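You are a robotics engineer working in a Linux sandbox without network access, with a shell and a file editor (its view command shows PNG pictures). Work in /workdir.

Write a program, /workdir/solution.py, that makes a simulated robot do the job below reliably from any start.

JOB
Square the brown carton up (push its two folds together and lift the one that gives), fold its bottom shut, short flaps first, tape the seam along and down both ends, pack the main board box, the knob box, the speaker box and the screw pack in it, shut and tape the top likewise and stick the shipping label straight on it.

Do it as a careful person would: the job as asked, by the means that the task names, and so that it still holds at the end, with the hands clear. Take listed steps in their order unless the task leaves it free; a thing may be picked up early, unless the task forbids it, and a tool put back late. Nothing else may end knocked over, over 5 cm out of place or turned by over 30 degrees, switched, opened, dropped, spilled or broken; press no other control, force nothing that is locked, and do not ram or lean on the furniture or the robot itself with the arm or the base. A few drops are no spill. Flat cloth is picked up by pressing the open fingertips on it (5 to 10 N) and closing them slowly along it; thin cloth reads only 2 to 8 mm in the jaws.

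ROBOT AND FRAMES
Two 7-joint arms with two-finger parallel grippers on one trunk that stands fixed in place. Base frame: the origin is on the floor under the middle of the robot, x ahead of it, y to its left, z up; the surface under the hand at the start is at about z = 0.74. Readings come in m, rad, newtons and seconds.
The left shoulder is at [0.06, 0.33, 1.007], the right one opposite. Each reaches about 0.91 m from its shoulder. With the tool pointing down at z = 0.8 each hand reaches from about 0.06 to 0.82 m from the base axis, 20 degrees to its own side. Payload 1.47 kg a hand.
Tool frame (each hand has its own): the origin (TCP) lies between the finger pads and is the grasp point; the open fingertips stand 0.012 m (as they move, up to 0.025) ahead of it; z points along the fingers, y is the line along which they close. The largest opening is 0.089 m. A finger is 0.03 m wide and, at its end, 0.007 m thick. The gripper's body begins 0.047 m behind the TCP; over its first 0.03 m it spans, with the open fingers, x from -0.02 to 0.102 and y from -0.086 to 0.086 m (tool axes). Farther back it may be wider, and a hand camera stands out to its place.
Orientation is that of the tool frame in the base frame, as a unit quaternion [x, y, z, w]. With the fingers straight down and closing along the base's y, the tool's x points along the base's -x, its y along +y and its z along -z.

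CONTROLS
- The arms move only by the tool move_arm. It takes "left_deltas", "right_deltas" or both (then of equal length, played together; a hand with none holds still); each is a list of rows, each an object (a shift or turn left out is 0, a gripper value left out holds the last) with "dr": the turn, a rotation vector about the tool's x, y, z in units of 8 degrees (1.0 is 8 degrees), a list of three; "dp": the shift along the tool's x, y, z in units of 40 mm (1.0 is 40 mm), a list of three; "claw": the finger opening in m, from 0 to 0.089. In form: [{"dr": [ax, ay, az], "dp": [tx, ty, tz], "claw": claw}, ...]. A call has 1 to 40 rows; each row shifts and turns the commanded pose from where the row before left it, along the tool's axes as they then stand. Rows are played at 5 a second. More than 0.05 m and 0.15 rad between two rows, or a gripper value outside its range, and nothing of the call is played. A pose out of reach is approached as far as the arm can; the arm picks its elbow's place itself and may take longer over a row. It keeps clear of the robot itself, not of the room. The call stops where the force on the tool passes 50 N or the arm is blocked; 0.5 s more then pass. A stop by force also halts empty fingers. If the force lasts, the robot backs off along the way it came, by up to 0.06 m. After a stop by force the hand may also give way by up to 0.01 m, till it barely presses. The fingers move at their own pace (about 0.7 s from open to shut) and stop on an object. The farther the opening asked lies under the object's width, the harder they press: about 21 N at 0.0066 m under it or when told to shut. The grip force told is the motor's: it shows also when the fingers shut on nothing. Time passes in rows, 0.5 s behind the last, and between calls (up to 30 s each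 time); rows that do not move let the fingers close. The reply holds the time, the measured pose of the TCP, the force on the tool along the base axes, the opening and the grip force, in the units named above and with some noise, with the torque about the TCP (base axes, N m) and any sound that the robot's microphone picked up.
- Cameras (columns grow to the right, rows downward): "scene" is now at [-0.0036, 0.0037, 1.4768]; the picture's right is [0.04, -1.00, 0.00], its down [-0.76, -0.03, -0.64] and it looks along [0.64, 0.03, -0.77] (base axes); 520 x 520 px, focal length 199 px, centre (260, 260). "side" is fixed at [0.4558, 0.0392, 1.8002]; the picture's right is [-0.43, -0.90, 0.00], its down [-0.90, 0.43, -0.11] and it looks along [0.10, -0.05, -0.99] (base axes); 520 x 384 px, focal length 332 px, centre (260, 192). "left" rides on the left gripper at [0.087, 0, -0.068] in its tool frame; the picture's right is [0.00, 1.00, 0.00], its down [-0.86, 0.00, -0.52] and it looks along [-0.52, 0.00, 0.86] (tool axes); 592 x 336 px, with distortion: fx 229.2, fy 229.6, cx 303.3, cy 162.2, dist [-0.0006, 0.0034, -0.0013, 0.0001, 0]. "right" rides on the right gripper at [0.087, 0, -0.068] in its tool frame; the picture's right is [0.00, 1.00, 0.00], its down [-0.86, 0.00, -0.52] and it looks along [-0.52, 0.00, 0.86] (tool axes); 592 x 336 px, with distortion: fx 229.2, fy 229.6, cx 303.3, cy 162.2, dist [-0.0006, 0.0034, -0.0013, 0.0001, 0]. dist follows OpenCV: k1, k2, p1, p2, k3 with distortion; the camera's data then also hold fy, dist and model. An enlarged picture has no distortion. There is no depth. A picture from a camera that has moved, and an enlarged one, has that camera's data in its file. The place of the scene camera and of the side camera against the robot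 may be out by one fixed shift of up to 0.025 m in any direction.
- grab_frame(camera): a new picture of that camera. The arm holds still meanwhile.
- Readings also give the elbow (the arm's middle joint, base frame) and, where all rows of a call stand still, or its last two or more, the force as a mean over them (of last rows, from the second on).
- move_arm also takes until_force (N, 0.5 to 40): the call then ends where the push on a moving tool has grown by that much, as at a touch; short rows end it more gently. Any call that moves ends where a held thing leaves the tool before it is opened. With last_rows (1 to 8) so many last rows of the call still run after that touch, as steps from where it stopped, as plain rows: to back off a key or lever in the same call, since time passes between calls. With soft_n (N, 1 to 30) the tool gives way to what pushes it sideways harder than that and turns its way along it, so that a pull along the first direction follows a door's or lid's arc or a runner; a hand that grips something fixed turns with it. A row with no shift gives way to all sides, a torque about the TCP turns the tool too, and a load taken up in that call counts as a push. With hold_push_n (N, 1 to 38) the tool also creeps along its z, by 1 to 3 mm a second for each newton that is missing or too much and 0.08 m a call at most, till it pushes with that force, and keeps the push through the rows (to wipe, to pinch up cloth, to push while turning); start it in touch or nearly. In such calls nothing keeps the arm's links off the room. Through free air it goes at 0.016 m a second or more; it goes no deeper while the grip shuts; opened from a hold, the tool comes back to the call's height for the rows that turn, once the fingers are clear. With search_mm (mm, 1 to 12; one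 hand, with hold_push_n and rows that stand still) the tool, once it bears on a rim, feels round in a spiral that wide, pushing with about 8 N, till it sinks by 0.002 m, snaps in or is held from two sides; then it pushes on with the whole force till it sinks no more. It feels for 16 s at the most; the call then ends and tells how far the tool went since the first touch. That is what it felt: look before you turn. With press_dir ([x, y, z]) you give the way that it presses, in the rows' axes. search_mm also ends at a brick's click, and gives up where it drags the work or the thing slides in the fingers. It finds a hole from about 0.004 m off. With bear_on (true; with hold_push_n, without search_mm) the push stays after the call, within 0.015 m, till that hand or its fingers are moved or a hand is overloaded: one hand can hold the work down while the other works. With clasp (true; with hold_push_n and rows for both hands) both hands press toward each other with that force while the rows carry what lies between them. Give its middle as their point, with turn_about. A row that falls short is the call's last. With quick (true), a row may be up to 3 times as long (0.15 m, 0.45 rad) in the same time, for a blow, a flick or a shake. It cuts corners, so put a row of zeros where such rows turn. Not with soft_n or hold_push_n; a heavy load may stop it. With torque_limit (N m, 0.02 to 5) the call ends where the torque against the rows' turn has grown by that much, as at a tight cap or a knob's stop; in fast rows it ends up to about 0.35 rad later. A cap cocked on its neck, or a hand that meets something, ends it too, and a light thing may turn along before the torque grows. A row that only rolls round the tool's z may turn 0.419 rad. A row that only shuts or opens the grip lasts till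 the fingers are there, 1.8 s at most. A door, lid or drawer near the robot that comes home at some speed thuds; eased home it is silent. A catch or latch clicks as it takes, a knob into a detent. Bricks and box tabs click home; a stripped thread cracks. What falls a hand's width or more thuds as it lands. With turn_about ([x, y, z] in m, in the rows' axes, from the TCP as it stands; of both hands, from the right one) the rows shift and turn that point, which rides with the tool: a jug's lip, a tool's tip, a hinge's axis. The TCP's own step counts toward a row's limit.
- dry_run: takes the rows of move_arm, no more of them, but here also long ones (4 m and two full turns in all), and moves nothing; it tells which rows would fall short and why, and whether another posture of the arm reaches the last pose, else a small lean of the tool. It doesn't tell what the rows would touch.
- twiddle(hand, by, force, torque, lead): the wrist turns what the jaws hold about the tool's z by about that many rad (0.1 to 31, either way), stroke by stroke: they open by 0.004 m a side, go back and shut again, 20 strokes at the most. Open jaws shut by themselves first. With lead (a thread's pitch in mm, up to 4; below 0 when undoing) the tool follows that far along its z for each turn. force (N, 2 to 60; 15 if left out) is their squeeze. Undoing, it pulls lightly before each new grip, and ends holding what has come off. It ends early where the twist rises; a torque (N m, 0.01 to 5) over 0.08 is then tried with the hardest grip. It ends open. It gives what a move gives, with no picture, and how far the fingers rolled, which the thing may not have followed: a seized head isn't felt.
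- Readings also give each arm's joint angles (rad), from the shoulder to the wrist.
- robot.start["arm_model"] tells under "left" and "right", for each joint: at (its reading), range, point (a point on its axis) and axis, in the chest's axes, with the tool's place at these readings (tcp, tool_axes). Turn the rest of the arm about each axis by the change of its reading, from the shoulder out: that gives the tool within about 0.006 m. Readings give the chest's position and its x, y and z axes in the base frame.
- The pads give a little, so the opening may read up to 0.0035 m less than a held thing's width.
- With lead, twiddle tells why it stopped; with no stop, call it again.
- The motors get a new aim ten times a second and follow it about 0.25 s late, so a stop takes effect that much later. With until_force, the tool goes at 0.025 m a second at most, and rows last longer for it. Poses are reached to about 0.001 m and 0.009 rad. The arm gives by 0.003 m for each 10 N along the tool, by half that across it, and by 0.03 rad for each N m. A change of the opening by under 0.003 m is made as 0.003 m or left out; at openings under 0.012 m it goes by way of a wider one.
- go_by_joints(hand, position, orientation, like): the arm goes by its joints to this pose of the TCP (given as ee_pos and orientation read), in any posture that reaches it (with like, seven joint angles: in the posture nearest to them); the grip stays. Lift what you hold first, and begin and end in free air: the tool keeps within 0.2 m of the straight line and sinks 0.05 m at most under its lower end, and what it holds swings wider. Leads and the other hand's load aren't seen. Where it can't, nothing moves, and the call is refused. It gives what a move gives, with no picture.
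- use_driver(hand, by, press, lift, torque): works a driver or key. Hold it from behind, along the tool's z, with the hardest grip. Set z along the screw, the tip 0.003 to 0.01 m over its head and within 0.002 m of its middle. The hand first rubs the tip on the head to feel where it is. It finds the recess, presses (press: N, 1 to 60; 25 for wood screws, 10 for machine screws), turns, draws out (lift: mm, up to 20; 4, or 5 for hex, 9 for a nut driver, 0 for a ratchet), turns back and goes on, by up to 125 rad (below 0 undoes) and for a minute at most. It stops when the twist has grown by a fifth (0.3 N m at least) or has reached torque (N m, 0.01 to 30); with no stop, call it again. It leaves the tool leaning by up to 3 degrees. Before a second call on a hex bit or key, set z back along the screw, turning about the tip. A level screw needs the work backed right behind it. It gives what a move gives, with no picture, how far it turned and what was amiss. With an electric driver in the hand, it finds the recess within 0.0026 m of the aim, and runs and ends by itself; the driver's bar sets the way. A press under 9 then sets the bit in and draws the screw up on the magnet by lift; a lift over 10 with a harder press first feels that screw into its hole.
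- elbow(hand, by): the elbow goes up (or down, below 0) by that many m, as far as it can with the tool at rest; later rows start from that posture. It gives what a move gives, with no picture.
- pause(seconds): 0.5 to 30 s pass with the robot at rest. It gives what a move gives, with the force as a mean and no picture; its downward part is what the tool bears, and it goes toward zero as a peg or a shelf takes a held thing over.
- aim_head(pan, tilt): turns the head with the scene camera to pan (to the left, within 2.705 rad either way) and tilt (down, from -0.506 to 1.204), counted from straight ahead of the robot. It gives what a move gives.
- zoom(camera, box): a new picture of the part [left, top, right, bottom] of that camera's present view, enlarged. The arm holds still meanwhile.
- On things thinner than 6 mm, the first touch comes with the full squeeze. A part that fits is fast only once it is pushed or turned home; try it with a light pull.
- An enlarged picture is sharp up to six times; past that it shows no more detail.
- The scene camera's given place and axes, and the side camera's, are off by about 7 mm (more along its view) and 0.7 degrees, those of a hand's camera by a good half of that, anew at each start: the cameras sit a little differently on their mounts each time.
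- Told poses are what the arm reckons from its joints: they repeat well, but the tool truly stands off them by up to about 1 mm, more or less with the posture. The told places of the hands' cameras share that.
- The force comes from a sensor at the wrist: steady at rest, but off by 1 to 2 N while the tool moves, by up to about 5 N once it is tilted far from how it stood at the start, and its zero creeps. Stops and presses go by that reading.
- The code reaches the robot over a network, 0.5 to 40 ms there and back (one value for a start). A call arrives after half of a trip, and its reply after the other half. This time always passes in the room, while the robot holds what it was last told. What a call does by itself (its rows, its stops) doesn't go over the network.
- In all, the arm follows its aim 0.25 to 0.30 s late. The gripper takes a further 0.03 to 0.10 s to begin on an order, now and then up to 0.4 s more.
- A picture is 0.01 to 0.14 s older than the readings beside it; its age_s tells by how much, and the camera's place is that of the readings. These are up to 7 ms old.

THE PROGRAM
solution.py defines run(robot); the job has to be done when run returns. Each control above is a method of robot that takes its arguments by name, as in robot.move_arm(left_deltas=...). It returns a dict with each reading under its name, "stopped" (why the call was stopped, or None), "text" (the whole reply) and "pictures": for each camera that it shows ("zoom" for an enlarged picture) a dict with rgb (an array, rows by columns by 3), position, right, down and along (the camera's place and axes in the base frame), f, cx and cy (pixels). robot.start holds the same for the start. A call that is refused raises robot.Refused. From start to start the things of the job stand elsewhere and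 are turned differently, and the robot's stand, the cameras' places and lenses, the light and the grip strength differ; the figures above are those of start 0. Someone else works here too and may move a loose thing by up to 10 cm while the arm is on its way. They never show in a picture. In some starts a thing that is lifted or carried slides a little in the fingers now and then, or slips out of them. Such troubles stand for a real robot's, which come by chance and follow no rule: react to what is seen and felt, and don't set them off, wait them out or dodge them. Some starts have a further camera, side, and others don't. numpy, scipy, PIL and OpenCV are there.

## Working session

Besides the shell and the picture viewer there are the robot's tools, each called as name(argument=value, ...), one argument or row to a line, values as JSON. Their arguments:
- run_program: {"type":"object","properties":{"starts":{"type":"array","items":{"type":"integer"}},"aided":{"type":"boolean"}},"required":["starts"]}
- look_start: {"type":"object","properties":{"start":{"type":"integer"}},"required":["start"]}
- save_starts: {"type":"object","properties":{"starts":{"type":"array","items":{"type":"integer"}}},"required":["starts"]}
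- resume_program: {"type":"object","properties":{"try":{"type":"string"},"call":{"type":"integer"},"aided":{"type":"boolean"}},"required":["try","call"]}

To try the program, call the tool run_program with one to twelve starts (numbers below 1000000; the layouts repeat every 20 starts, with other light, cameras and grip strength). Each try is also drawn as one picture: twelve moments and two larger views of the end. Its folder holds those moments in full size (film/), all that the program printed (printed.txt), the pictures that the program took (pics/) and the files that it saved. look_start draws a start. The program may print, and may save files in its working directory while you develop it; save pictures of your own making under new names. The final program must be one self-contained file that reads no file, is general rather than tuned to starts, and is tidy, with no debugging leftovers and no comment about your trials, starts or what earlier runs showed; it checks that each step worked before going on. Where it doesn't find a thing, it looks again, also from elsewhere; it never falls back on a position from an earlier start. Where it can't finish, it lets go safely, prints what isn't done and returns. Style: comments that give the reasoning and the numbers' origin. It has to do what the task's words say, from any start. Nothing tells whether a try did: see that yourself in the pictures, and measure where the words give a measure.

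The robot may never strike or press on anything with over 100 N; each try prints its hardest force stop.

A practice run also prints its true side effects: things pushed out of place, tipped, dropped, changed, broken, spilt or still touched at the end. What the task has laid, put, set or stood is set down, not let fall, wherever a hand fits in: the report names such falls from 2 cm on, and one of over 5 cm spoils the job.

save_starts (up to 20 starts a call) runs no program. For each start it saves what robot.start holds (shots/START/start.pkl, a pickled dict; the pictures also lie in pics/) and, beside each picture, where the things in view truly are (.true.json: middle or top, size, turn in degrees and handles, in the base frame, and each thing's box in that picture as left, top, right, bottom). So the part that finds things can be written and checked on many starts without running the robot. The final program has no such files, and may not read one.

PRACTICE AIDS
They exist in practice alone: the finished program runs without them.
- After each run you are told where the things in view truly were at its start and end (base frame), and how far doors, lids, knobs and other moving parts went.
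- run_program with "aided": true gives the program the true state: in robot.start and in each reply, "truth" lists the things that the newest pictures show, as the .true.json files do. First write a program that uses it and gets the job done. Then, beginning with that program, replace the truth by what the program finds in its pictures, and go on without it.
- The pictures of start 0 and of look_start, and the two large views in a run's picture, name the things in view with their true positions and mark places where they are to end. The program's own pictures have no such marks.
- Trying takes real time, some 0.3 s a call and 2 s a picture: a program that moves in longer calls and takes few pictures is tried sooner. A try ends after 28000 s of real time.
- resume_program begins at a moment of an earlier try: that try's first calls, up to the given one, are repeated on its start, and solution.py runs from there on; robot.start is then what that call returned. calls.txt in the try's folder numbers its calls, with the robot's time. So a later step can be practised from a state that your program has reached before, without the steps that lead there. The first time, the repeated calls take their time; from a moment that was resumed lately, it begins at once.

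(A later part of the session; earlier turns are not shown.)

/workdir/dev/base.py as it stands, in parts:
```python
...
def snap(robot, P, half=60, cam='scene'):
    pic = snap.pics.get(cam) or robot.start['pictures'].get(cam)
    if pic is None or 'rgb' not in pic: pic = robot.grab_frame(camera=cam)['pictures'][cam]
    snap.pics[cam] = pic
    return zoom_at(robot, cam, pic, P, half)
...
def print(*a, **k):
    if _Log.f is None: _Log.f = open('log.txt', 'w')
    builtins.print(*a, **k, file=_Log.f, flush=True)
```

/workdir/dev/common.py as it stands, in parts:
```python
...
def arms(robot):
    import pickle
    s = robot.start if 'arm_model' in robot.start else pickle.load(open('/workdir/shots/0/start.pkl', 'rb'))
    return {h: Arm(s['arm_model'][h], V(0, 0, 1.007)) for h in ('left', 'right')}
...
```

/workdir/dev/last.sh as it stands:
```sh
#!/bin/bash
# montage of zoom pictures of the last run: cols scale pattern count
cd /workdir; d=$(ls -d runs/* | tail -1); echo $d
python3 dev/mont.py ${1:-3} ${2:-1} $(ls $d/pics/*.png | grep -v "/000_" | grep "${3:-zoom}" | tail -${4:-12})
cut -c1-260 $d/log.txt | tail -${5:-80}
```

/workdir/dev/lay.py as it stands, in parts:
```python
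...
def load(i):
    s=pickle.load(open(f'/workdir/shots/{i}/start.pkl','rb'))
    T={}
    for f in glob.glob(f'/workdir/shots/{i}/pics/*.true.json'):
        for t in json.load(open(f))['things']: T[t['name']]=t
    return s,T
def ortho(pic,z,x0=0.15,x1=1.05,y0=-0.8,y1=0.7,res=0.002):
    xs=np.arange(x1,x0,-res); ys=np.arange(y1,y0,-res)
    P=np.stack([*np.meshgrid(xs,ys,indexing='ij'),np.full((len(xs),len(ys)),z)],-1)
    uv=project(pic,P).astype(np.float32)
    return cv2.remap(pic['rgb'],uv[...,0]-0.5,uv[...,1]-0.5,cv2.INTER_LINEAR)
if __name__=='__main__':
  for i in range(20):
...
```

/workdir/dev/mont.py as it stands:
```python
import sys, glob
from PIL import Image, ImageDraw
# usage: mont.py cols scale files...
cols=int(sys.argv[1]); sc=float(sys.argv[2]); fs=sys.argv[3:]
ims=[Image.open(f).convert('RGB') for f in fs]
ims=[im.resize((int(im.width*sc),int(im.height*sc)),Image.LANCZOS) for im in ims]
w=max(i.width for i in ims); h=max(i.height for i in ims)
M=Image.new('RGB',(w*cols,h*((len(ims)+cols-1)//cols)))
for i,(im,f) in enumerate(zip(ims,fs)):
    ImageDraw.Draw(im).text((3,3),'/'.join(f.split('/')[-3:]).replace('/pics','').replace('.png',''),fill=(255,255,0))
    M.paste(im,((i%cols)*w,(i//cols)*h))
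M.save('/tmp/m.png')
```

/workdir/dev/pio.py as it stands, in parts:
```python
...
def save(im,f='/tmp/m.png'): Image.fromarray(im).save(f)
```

```bash
cd /workdir/dev; ./last.sh 3 1 "" 12 100
```

```text
runs/013_start10
 t=281.6 l [0.3766, -0.0788, 1.0149] F[-0.2, -0.5, -0.3] w0.0000 r [0.5192, -0.2605, 1.0151] F[-0.2, 0.2, -0.4] w0.0000
   J [-0.187, 0.784, 1.754, 1.894, 1.871, -1.086, 0.984] [-0.126, 0.269, 0.047, 1.604, 0.428, 1.696, 0.794]
   STATE  ([0.372, -0.225, 0.879], -52.0, 90) bbf=0.1 bw=91.1 fbf=0.0 lbf=78.0 ltf=-0.0 lw=88.9 rbf=78.9 rtf=0.0 rw=88.9
[ 0.445 -0.169  0.927] [-0.6157  0.788   0.    ] [ 0.788   0.6157 -0.    ]
   posture left [-0.199   0.0178  0.8655  1.9841  0.2382  0.5626  1.1619] 3.302757235229526e-16
   J [-0.278, 0.023, 0.946, 1.983, 0.229, 0.562, 1.166] [-0.237, 0.045, -0.04, 1.651, 0.37, 1.936, 0.677]
   posture right [ 0.2716 -1.1573 -0.041   2.7268  0.1877  1.0948  1.108 ] 6.291635219727813e-16
   J [-0.278, 0.023, 0.946, 1.983, 0.229, 0.562, 1.168] [0.248, -1.154, -0.026, 2.723, 0.209, 1.101, 1.087]
   J [-0.236, 0.113, 0.925, 2.094, 0.136, 0.387, 1.211] [0.246, -1.196, -0.021, 2.906, 0.232, 0.965, 1.052]
   !! ['stops so far: 1, the hardest at 56 N', 'stopped in row 14 (right hand): the force on the tool passed its limit at 56 N (the readings are from after the stop); the commanded pose is now the measured one']
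45 t=293.0 l [0.5021, -0.0626, 1.0174] F[3.3, 2.4, 0.1] w0.0000 r [0.3641, -0.195, 1.0158] F[-3.7, -3.2, 0.3] w0.0000
   STATE  ([0.386, -0.216, 0.879], -51.0, 90) bbf=10.7 btf=1.5 bw=90.0 fbf=11.7 ftf=-1.1 lbf=78.6 lw=90.0 rbf=79.0 rw=90.0
   !! ['stops so far: 2, the hardest at 59 N', 'stopped in row 6 (right hand): the force on the tool passed its limit at 59 N (the readings are from after the stop); the commanded pose is now the measured one']
88 t=294.6 l [0.5064, -0.0571, 1.0171] F[3.7, 3.1, -0.8] w0.0000 r [0.3707, -0.1909, 1.015] F[-2.5, -3.2, 0.9] w0.0000
   STATE  ([0.393, -0.212, 0.879], -51.0, 90) bbf=10.8 btf=1.7 bw=90.0 fbf=12.0 ftf=-1.4 lbf=79.0 lw=90.0 rbf=79.2 rw=90.0
   J [-0.171, 0.023, 0.885, 2.152, -0.012, 0.344, 1.485] [0.291, -0.887, 0.047, 2.787, 0.295, 0.759, 1.072]
   !! ['stops so far: 3, the hardest at 60 N', 'stopped in row 6 (right hand): the force on the tool passed its limit at 60 N (the readings are from after the stop); the commanded pose is now the measured one']
92 t=296.2 l [0.5115, -0.0545, 1.0163] F[4.2, 1.1, 2.1] w0.0000 r [0.3773, -0.1879, 1.0142] F[-2.0, -2.1, 1.0] w0.0000
   STATE  ([0.399, -0.209, 0.879], -51.0, 90) bbf=11.4 btf=4.0 bw=90.1 fbf=12.4 ftf=-1.4 lbf=79.3 lw=89.9 rbf=79.5 rw=89.9
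   !! ['stops so far: 4, the hardest at 62 N', 'stopped in row 6 (right hand): the force on the tool passed its limit at 62 N (the readings are from after the stop); the commanded pose is now the measured one']
95 t=297.9 l [0.5141, -0.0519, 1.0156] F[3.2, 1.5, 3.3] w0.0000 r [0.3816, -0.1849, 1.0131] F[-3.1, -1.8, 1.5] w0.0000
   STATE  ([0.403, -0.206, 0.879], -51.0, 90) bbf=12.5 btf=3.1 bw=90.1 fbf=12.9 ftf=-1.0 lbf=79.7 lw=89.9 rbf=79.8 rw=89.9
   !! ['stops so far: 5, the hardest at 62 N', 'stopped in row 6 (right hand): the force on the tool passed its limit at 59 N (the readings are from after the stop); the commanded pose is now the measured one']
20 t=310.1 l [0.5156, -0.0501, 1.0157] F[4.1, 3.0, 0.0] w0.0000 r [0.3837, -0.1836, 1.0126] F[-3.2, -3.0, 0.6] w0.0000
   STATE  ([0.406, -0.205, 0.879], -51.0, 90) bbf=12.0 btf=1.9 bw=90.1 fbf=13.1 ftf=-0.5 lbf=79.9 lw=89.9 rbf=80.0 rw=89.9
   !! ['stops so far: 5, the hardest at 62 N']
   !! ['stops so far: 5, the hardest at 62 N']
   !! ['stops so far: 5, the hardest at 62 N']
   STATE  ([0.409, -0.23, 0.879], -39.0, 90) bbf=1.4 bw=90.3 fbf=1.3 ftf=-0.1 lbf=77.6 ltf=-0.0 lw=89.7 rbf=78.5 rw=89.7
   !! ['stops so far: 5, the hardest at 62 N']
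z 0.04 t=317.8 l [0.3944, -0.113, 0.9927] F[-0.3, -0.5, 0.0] w0.0799 r [0.3837, -0.3335, 1.0719] F[0.3, 0.0, -0.2] w0.0000
   STATE  ([0.409, -0.23, 0.879], -39.0, 90) bbf=1.4 bw=90.3 fbf=1.3 ftf=-0.1 lbf=77.6 ltf=-0.0 lw=89.7 rbf=78.5 rw=89.7
   !! ['stops so far: 5, the hardest at 62 N']
z 0.025 t=319.6 l [0.3948, -0.1127, 0.9771] F[-0.2, -0.5, 0.0] w0.0648 r [0.3837, -0.3335, 1.0719] F[0.0, 0.1, -0.1] w0.0000
   STATE  ([0.409, -0.23, 0.879], -39.0, 90) bbf=1.4 bw=90.3 fbf=1.3 ftf=-0.1 lbf=77.6 ltf=-0.0 lw=89.7 rbf=78.5 rw=89.7
   !! ['stops so far: 5, the hardest at 62 N']
z 0.012 t=321.1 l [0.3945, -0.1127, 0.964] F[-0.2, -0.5, -0.1] w0.0547 r [0.3837, -0.3335, 1.0719] F[0.0, 0.0, -0.3] w0.0000
   STATE  ([0.409, -0.23, 0.879], -39.0, 90) bbf=1.4 bw=90.3 fbf=1.3 ftf=-0.1 lbf=77.6 ltf=-0.0 lw=89.7 rbf=78.5 rw=89.7
   !! ['stops so far: 5, the hardest at 62 N']
z 0.006 t=322.4 l [0.3946, -0.1128, 0.9585] F[0.1, -0.8, 1.2] w0.0547 r [0.3837, -0.3335, 1.0719] F[0.0, 0.0, -0.3] w0.0000
   STATE  ([0.409, -0.23, 0.879], -39.0, 90) bbf=1.4 bw=90.3 fbf=1.3 ftf=-0.1 lbf=80.0 ltf=-0.0 lw=89.7 rbf=78.5 rw=89.7
   !! ['stops so far: 5, the hardest at 62 N']
z 0.003 t=323.6 l [0.3944, -0.1128, 0.9552] F[0.3, -1.0, 1.4] w0.0547 r [0.3837, -0.3335, 1.0719] F[0.0, -0.1, -0.5] w0.0000
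   STATE  ([0.409, -0.23, 0.879], -39.0, 90) bbf=1.4 btf=1.1 bw=90.3 fbf=1.3 ftf=-0.1 lbf=85.0 ltf=-0.0 lw=89.7 rbf=78.5
   !! ['stops so far: 5, the hardest at 62 N']
z 0 t=324.7 l [0.3945, -0.1129, 0.9525] F[0.1, -0.8, 1.3] w0.0547 r [0.3837, -0.3335, 1.0719] F[0.0, -0.2, -0.3] w0.0000
   STATE  ([0.409, -0.23, 0.879], -39.0, 90) bbf=1.4 btf=1.1 bw=90.3 fbf=1.3 ftf=-0.1 lbf=89.0 ltf=-0.0 lw=89.7 rbf=78.5
   !! ['stops so far: 5, the hardest at 62 N']
z -0.002 t=325.9 l [0.3945, -0.113, 0.951] F[-0.1, -0.1, 2.2] w0.0553 r [0.3836, -0.3335, 1.0719] F[0.3, 0.0, -0.2] w0.0000
   STATE  ([0.409, -0.23, 0.879], -39.0, 90) bbf=1.4 btf=1.1 bw=90.3 fbf=1.3 ftf=-0.1 lbf=91.6 ltf=-0.0 lw=89.7 rbf=78.5
   STATE  ([0.409, -0.23, 0.879], -39.0, 90) bbf=1.4 btf=1.1 bw=90.3 fbf=1.3 ftf=-0.1 lbf=91.6 ltf=-0.0 lw=89.7 rbf=78.5
   posture right [-0.5229  0.256   0.037   1.8513 -0.0108  1.0344 -0.2545] 7.141569418579492e-16
   J [0.225, 0.016, 0.696, 2.351, -0.044, 0.171, 0.045] [-0.497, 0.257, 0.009, 1.85, -0.005, 1.033, -0.26]
   !! ['stops so far: 5, the hardest at 62 N']
   !! ['stops so far: 5, the hardest at 62 N']
at gun t=331.8 l [0.3943, -0.1131, 0.9509] F[-0.7, -0.3, 1.7] w0.0553 r [0.5323, -0.5812, 0.772] F[-0.1, 0.0, -0.3] w0.0504
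gripped t=333.6 l [0.3943, -0.1131, 0.9509] F[-0.8, -0.3, 1.9] w0.0553 r [0.5322, -0.581, 0.7723] F[-0.4, 0.9, 0.4] w0.0220
   !! ['stops so far: 5, the hardest at 62 N']
lifted t=336.1 l [0.3944, -0.1132, 0.9508] F[-0.6, -0.4, 1.8] w0.0553 r [0.5319, -0.581, 0.8721] F[0.1, 0.0, -4.4] w0.0220
[-0.03, 0.32, -0.01] 24.8
{'name': 'blue tape gun', 'centre': [0.581, -0.575, 0.867], 'size': [0.307, 0.125, 0.058], 'yaw': -13.0, 'tilt': 3, 'foot_top_z': [0.828, 0.905], 'handles': [[0.486, -0.571, 0.872]]}
```

View /tmp/m.png

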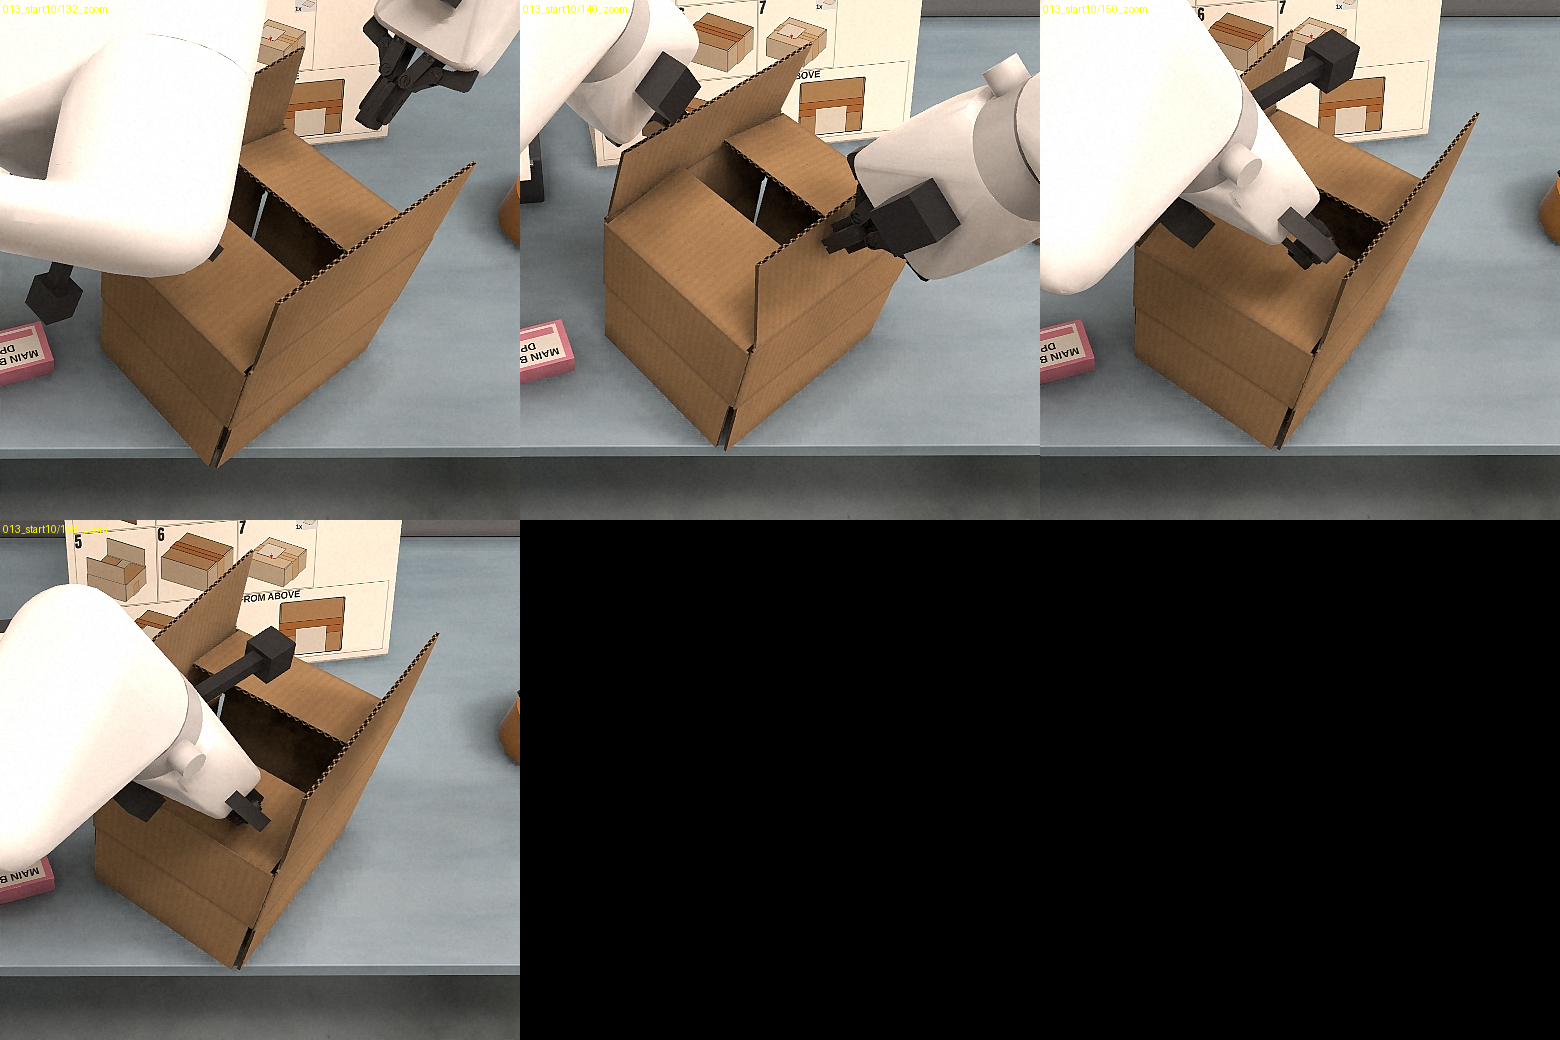

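```bash
cd /workdir; ls runs/013_start10/film; python3 dev/mont.py 3 1.2 runs/013_start10/film/0[1-6]*
```

```text
00_282s.png
01_282s.png
02_282s.png
03_282s.png
04_298s.png
05_298s.png
06_315s.png
07_315s.png
08_332s.png
09_332s.png
10_336s.png
11_336s.png
```

View /tmp/m.png

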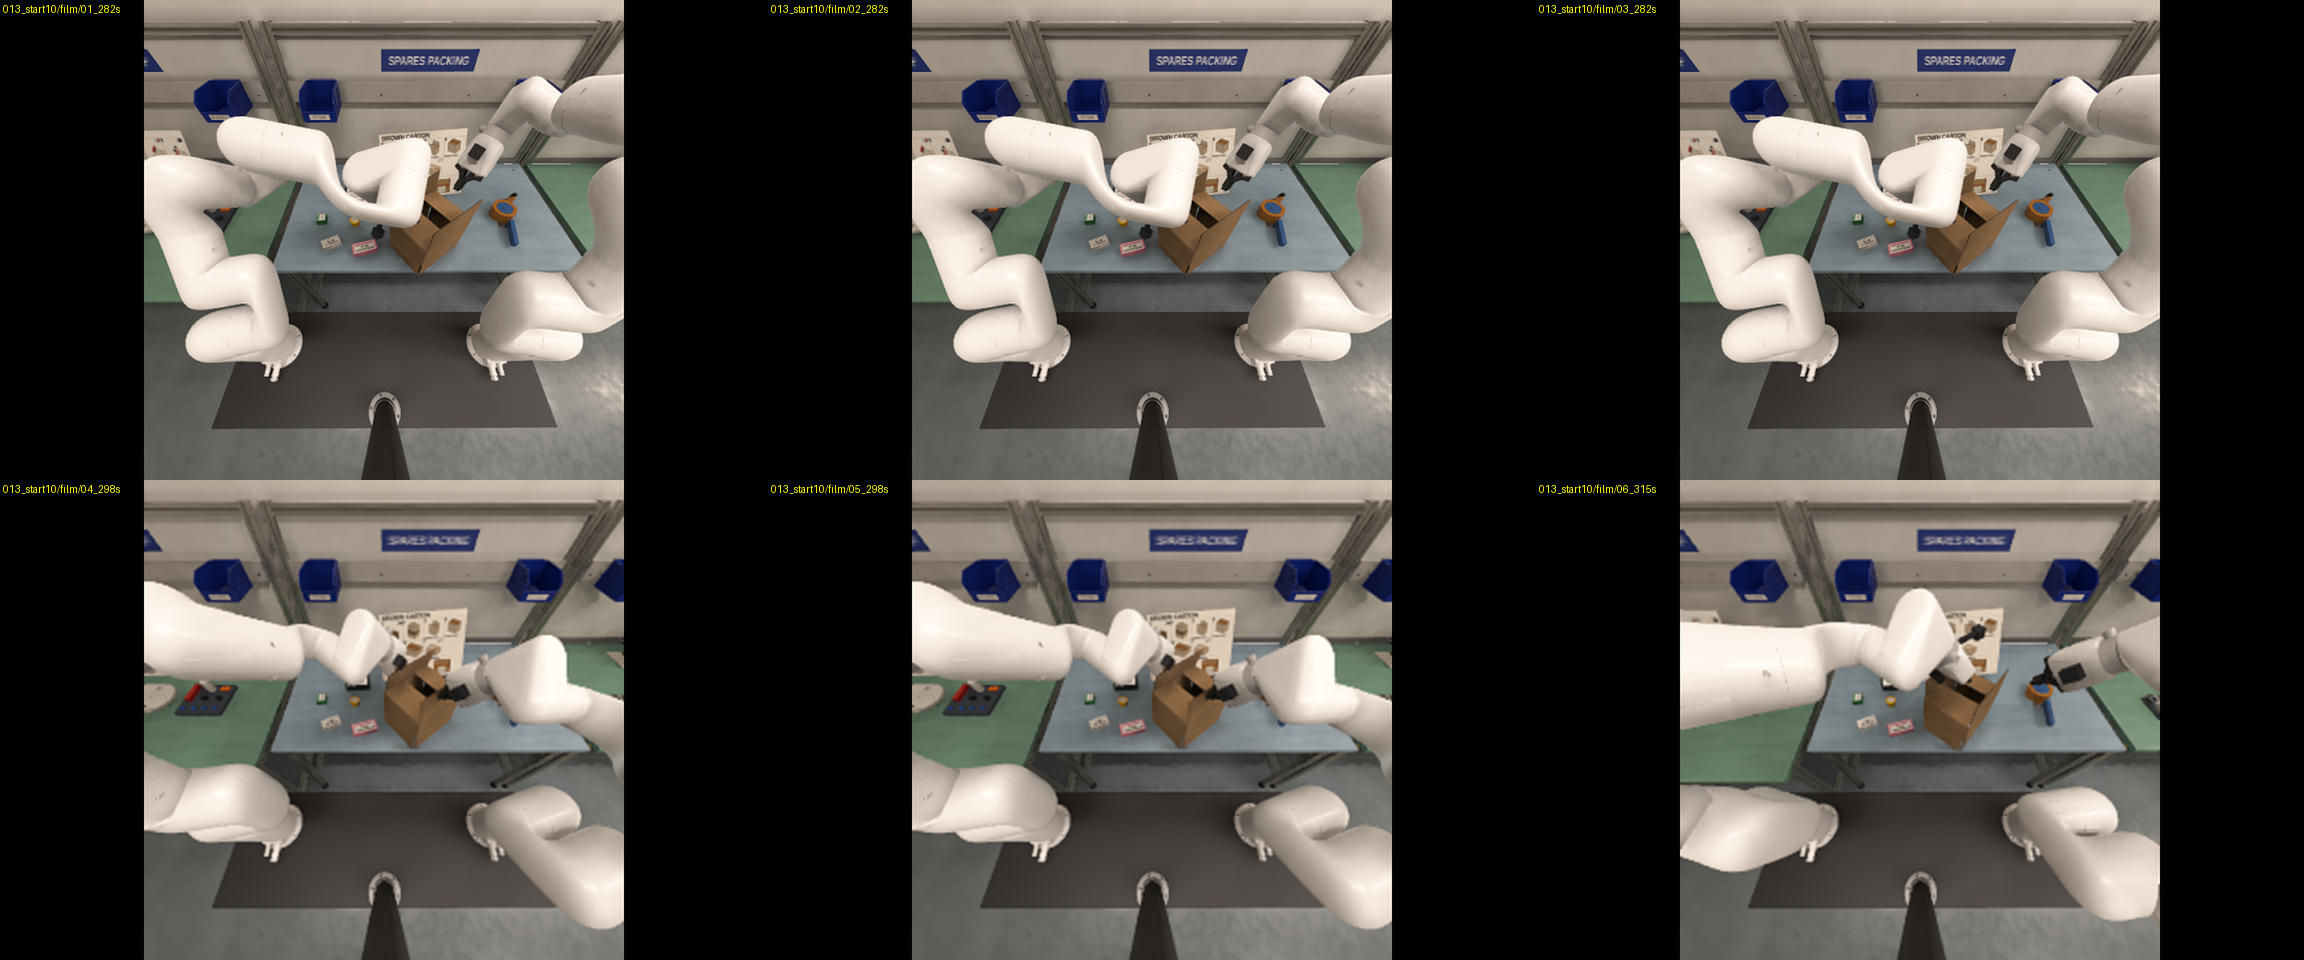

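```bash
cd /workdir
cd dev; cat > t3.py <<'EOF'
exec(open('/workdir/dev/lay.py').read().split("if __name__")[0]); del print
from PIL import Image
ims=[]
for i in range(20):
    s,T=load(i)
    pic=s['pictures']['side']
    im=ortho(pic,0.74,x0=0.1,x1=1.1,y0=-0.85,y1=0.55,res=0.003).copy()
    for x in np.arange(0.2,1.1,0.1):
        r=int((1.1-x)/0.003); im[r,::4]=(255,255,0); cv2.putText(im,'%.1f'%x,(2,r-2),0,0.35,(255,255,255))
    for y in np.arange(-0.8,0.5,0.2):
        c=int((0.55-y)/0.003); im[::4,c]=(255,255,0); cv2.putText(im,'%.1f'%y,(c+2,328),0,0.35,(255,255,255))
    cv2.putText(im,str(i),(30,25),0,0.8,(255,0,0),2)
    ims.append(im)
Image.fromarray(np.vstack([np.hstack(ims[k:k+4]) for k in range(0,20,4)])).save('/tmp/m.png')
print(s['arm_model']['right'])
EOF
python3 t3.py
```

```text
{'at': [0.64734, -0.11554, 0.08308, 1.88338, 0.00803, 1.37323, -2.41344], 'range': [[-3.05433, 3.05433], [-2.02458, 2.05949], [-3.05433, 3.05433], [-0.05236, 3.15905], [-3.05433, 3.05433], [-1.65806, 3.10669], [-3.05433, 3.05433]], 'point': [[0.06, -0.33, 0.0], [0.06, -0.33, 0.0], [0.0331, -0.3504, 0.291], [0.0719, -0.3156, 0.2971], [0.3334, -0.0814, 0.3059], [0.3334, -0.0814, 0.3059], [0.3903, -0.031, 0.2089]], 'axis': [[0.0, 0.0, 1.0], [-0.6031, 0.7977, 0.0], [-0.092, -0.0695, 0.9933], [-0.6667, 0.7452, -0.0096], [0.732, 0.6524, -0.1962], [-0.6656, 0.7463, -0.0017], [0.0011, -0.0012, -1.0]], 'slides': [False, False, False, False, False, False, False], 'tcp': [0.3904, -0.0311, 0.0591], 'tool_axes': [[-1.0, -0.0002, -0.0011], [-0.0001, 1.0, -0.0012], [0.0011, -0.0012, -1.0]]}
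```

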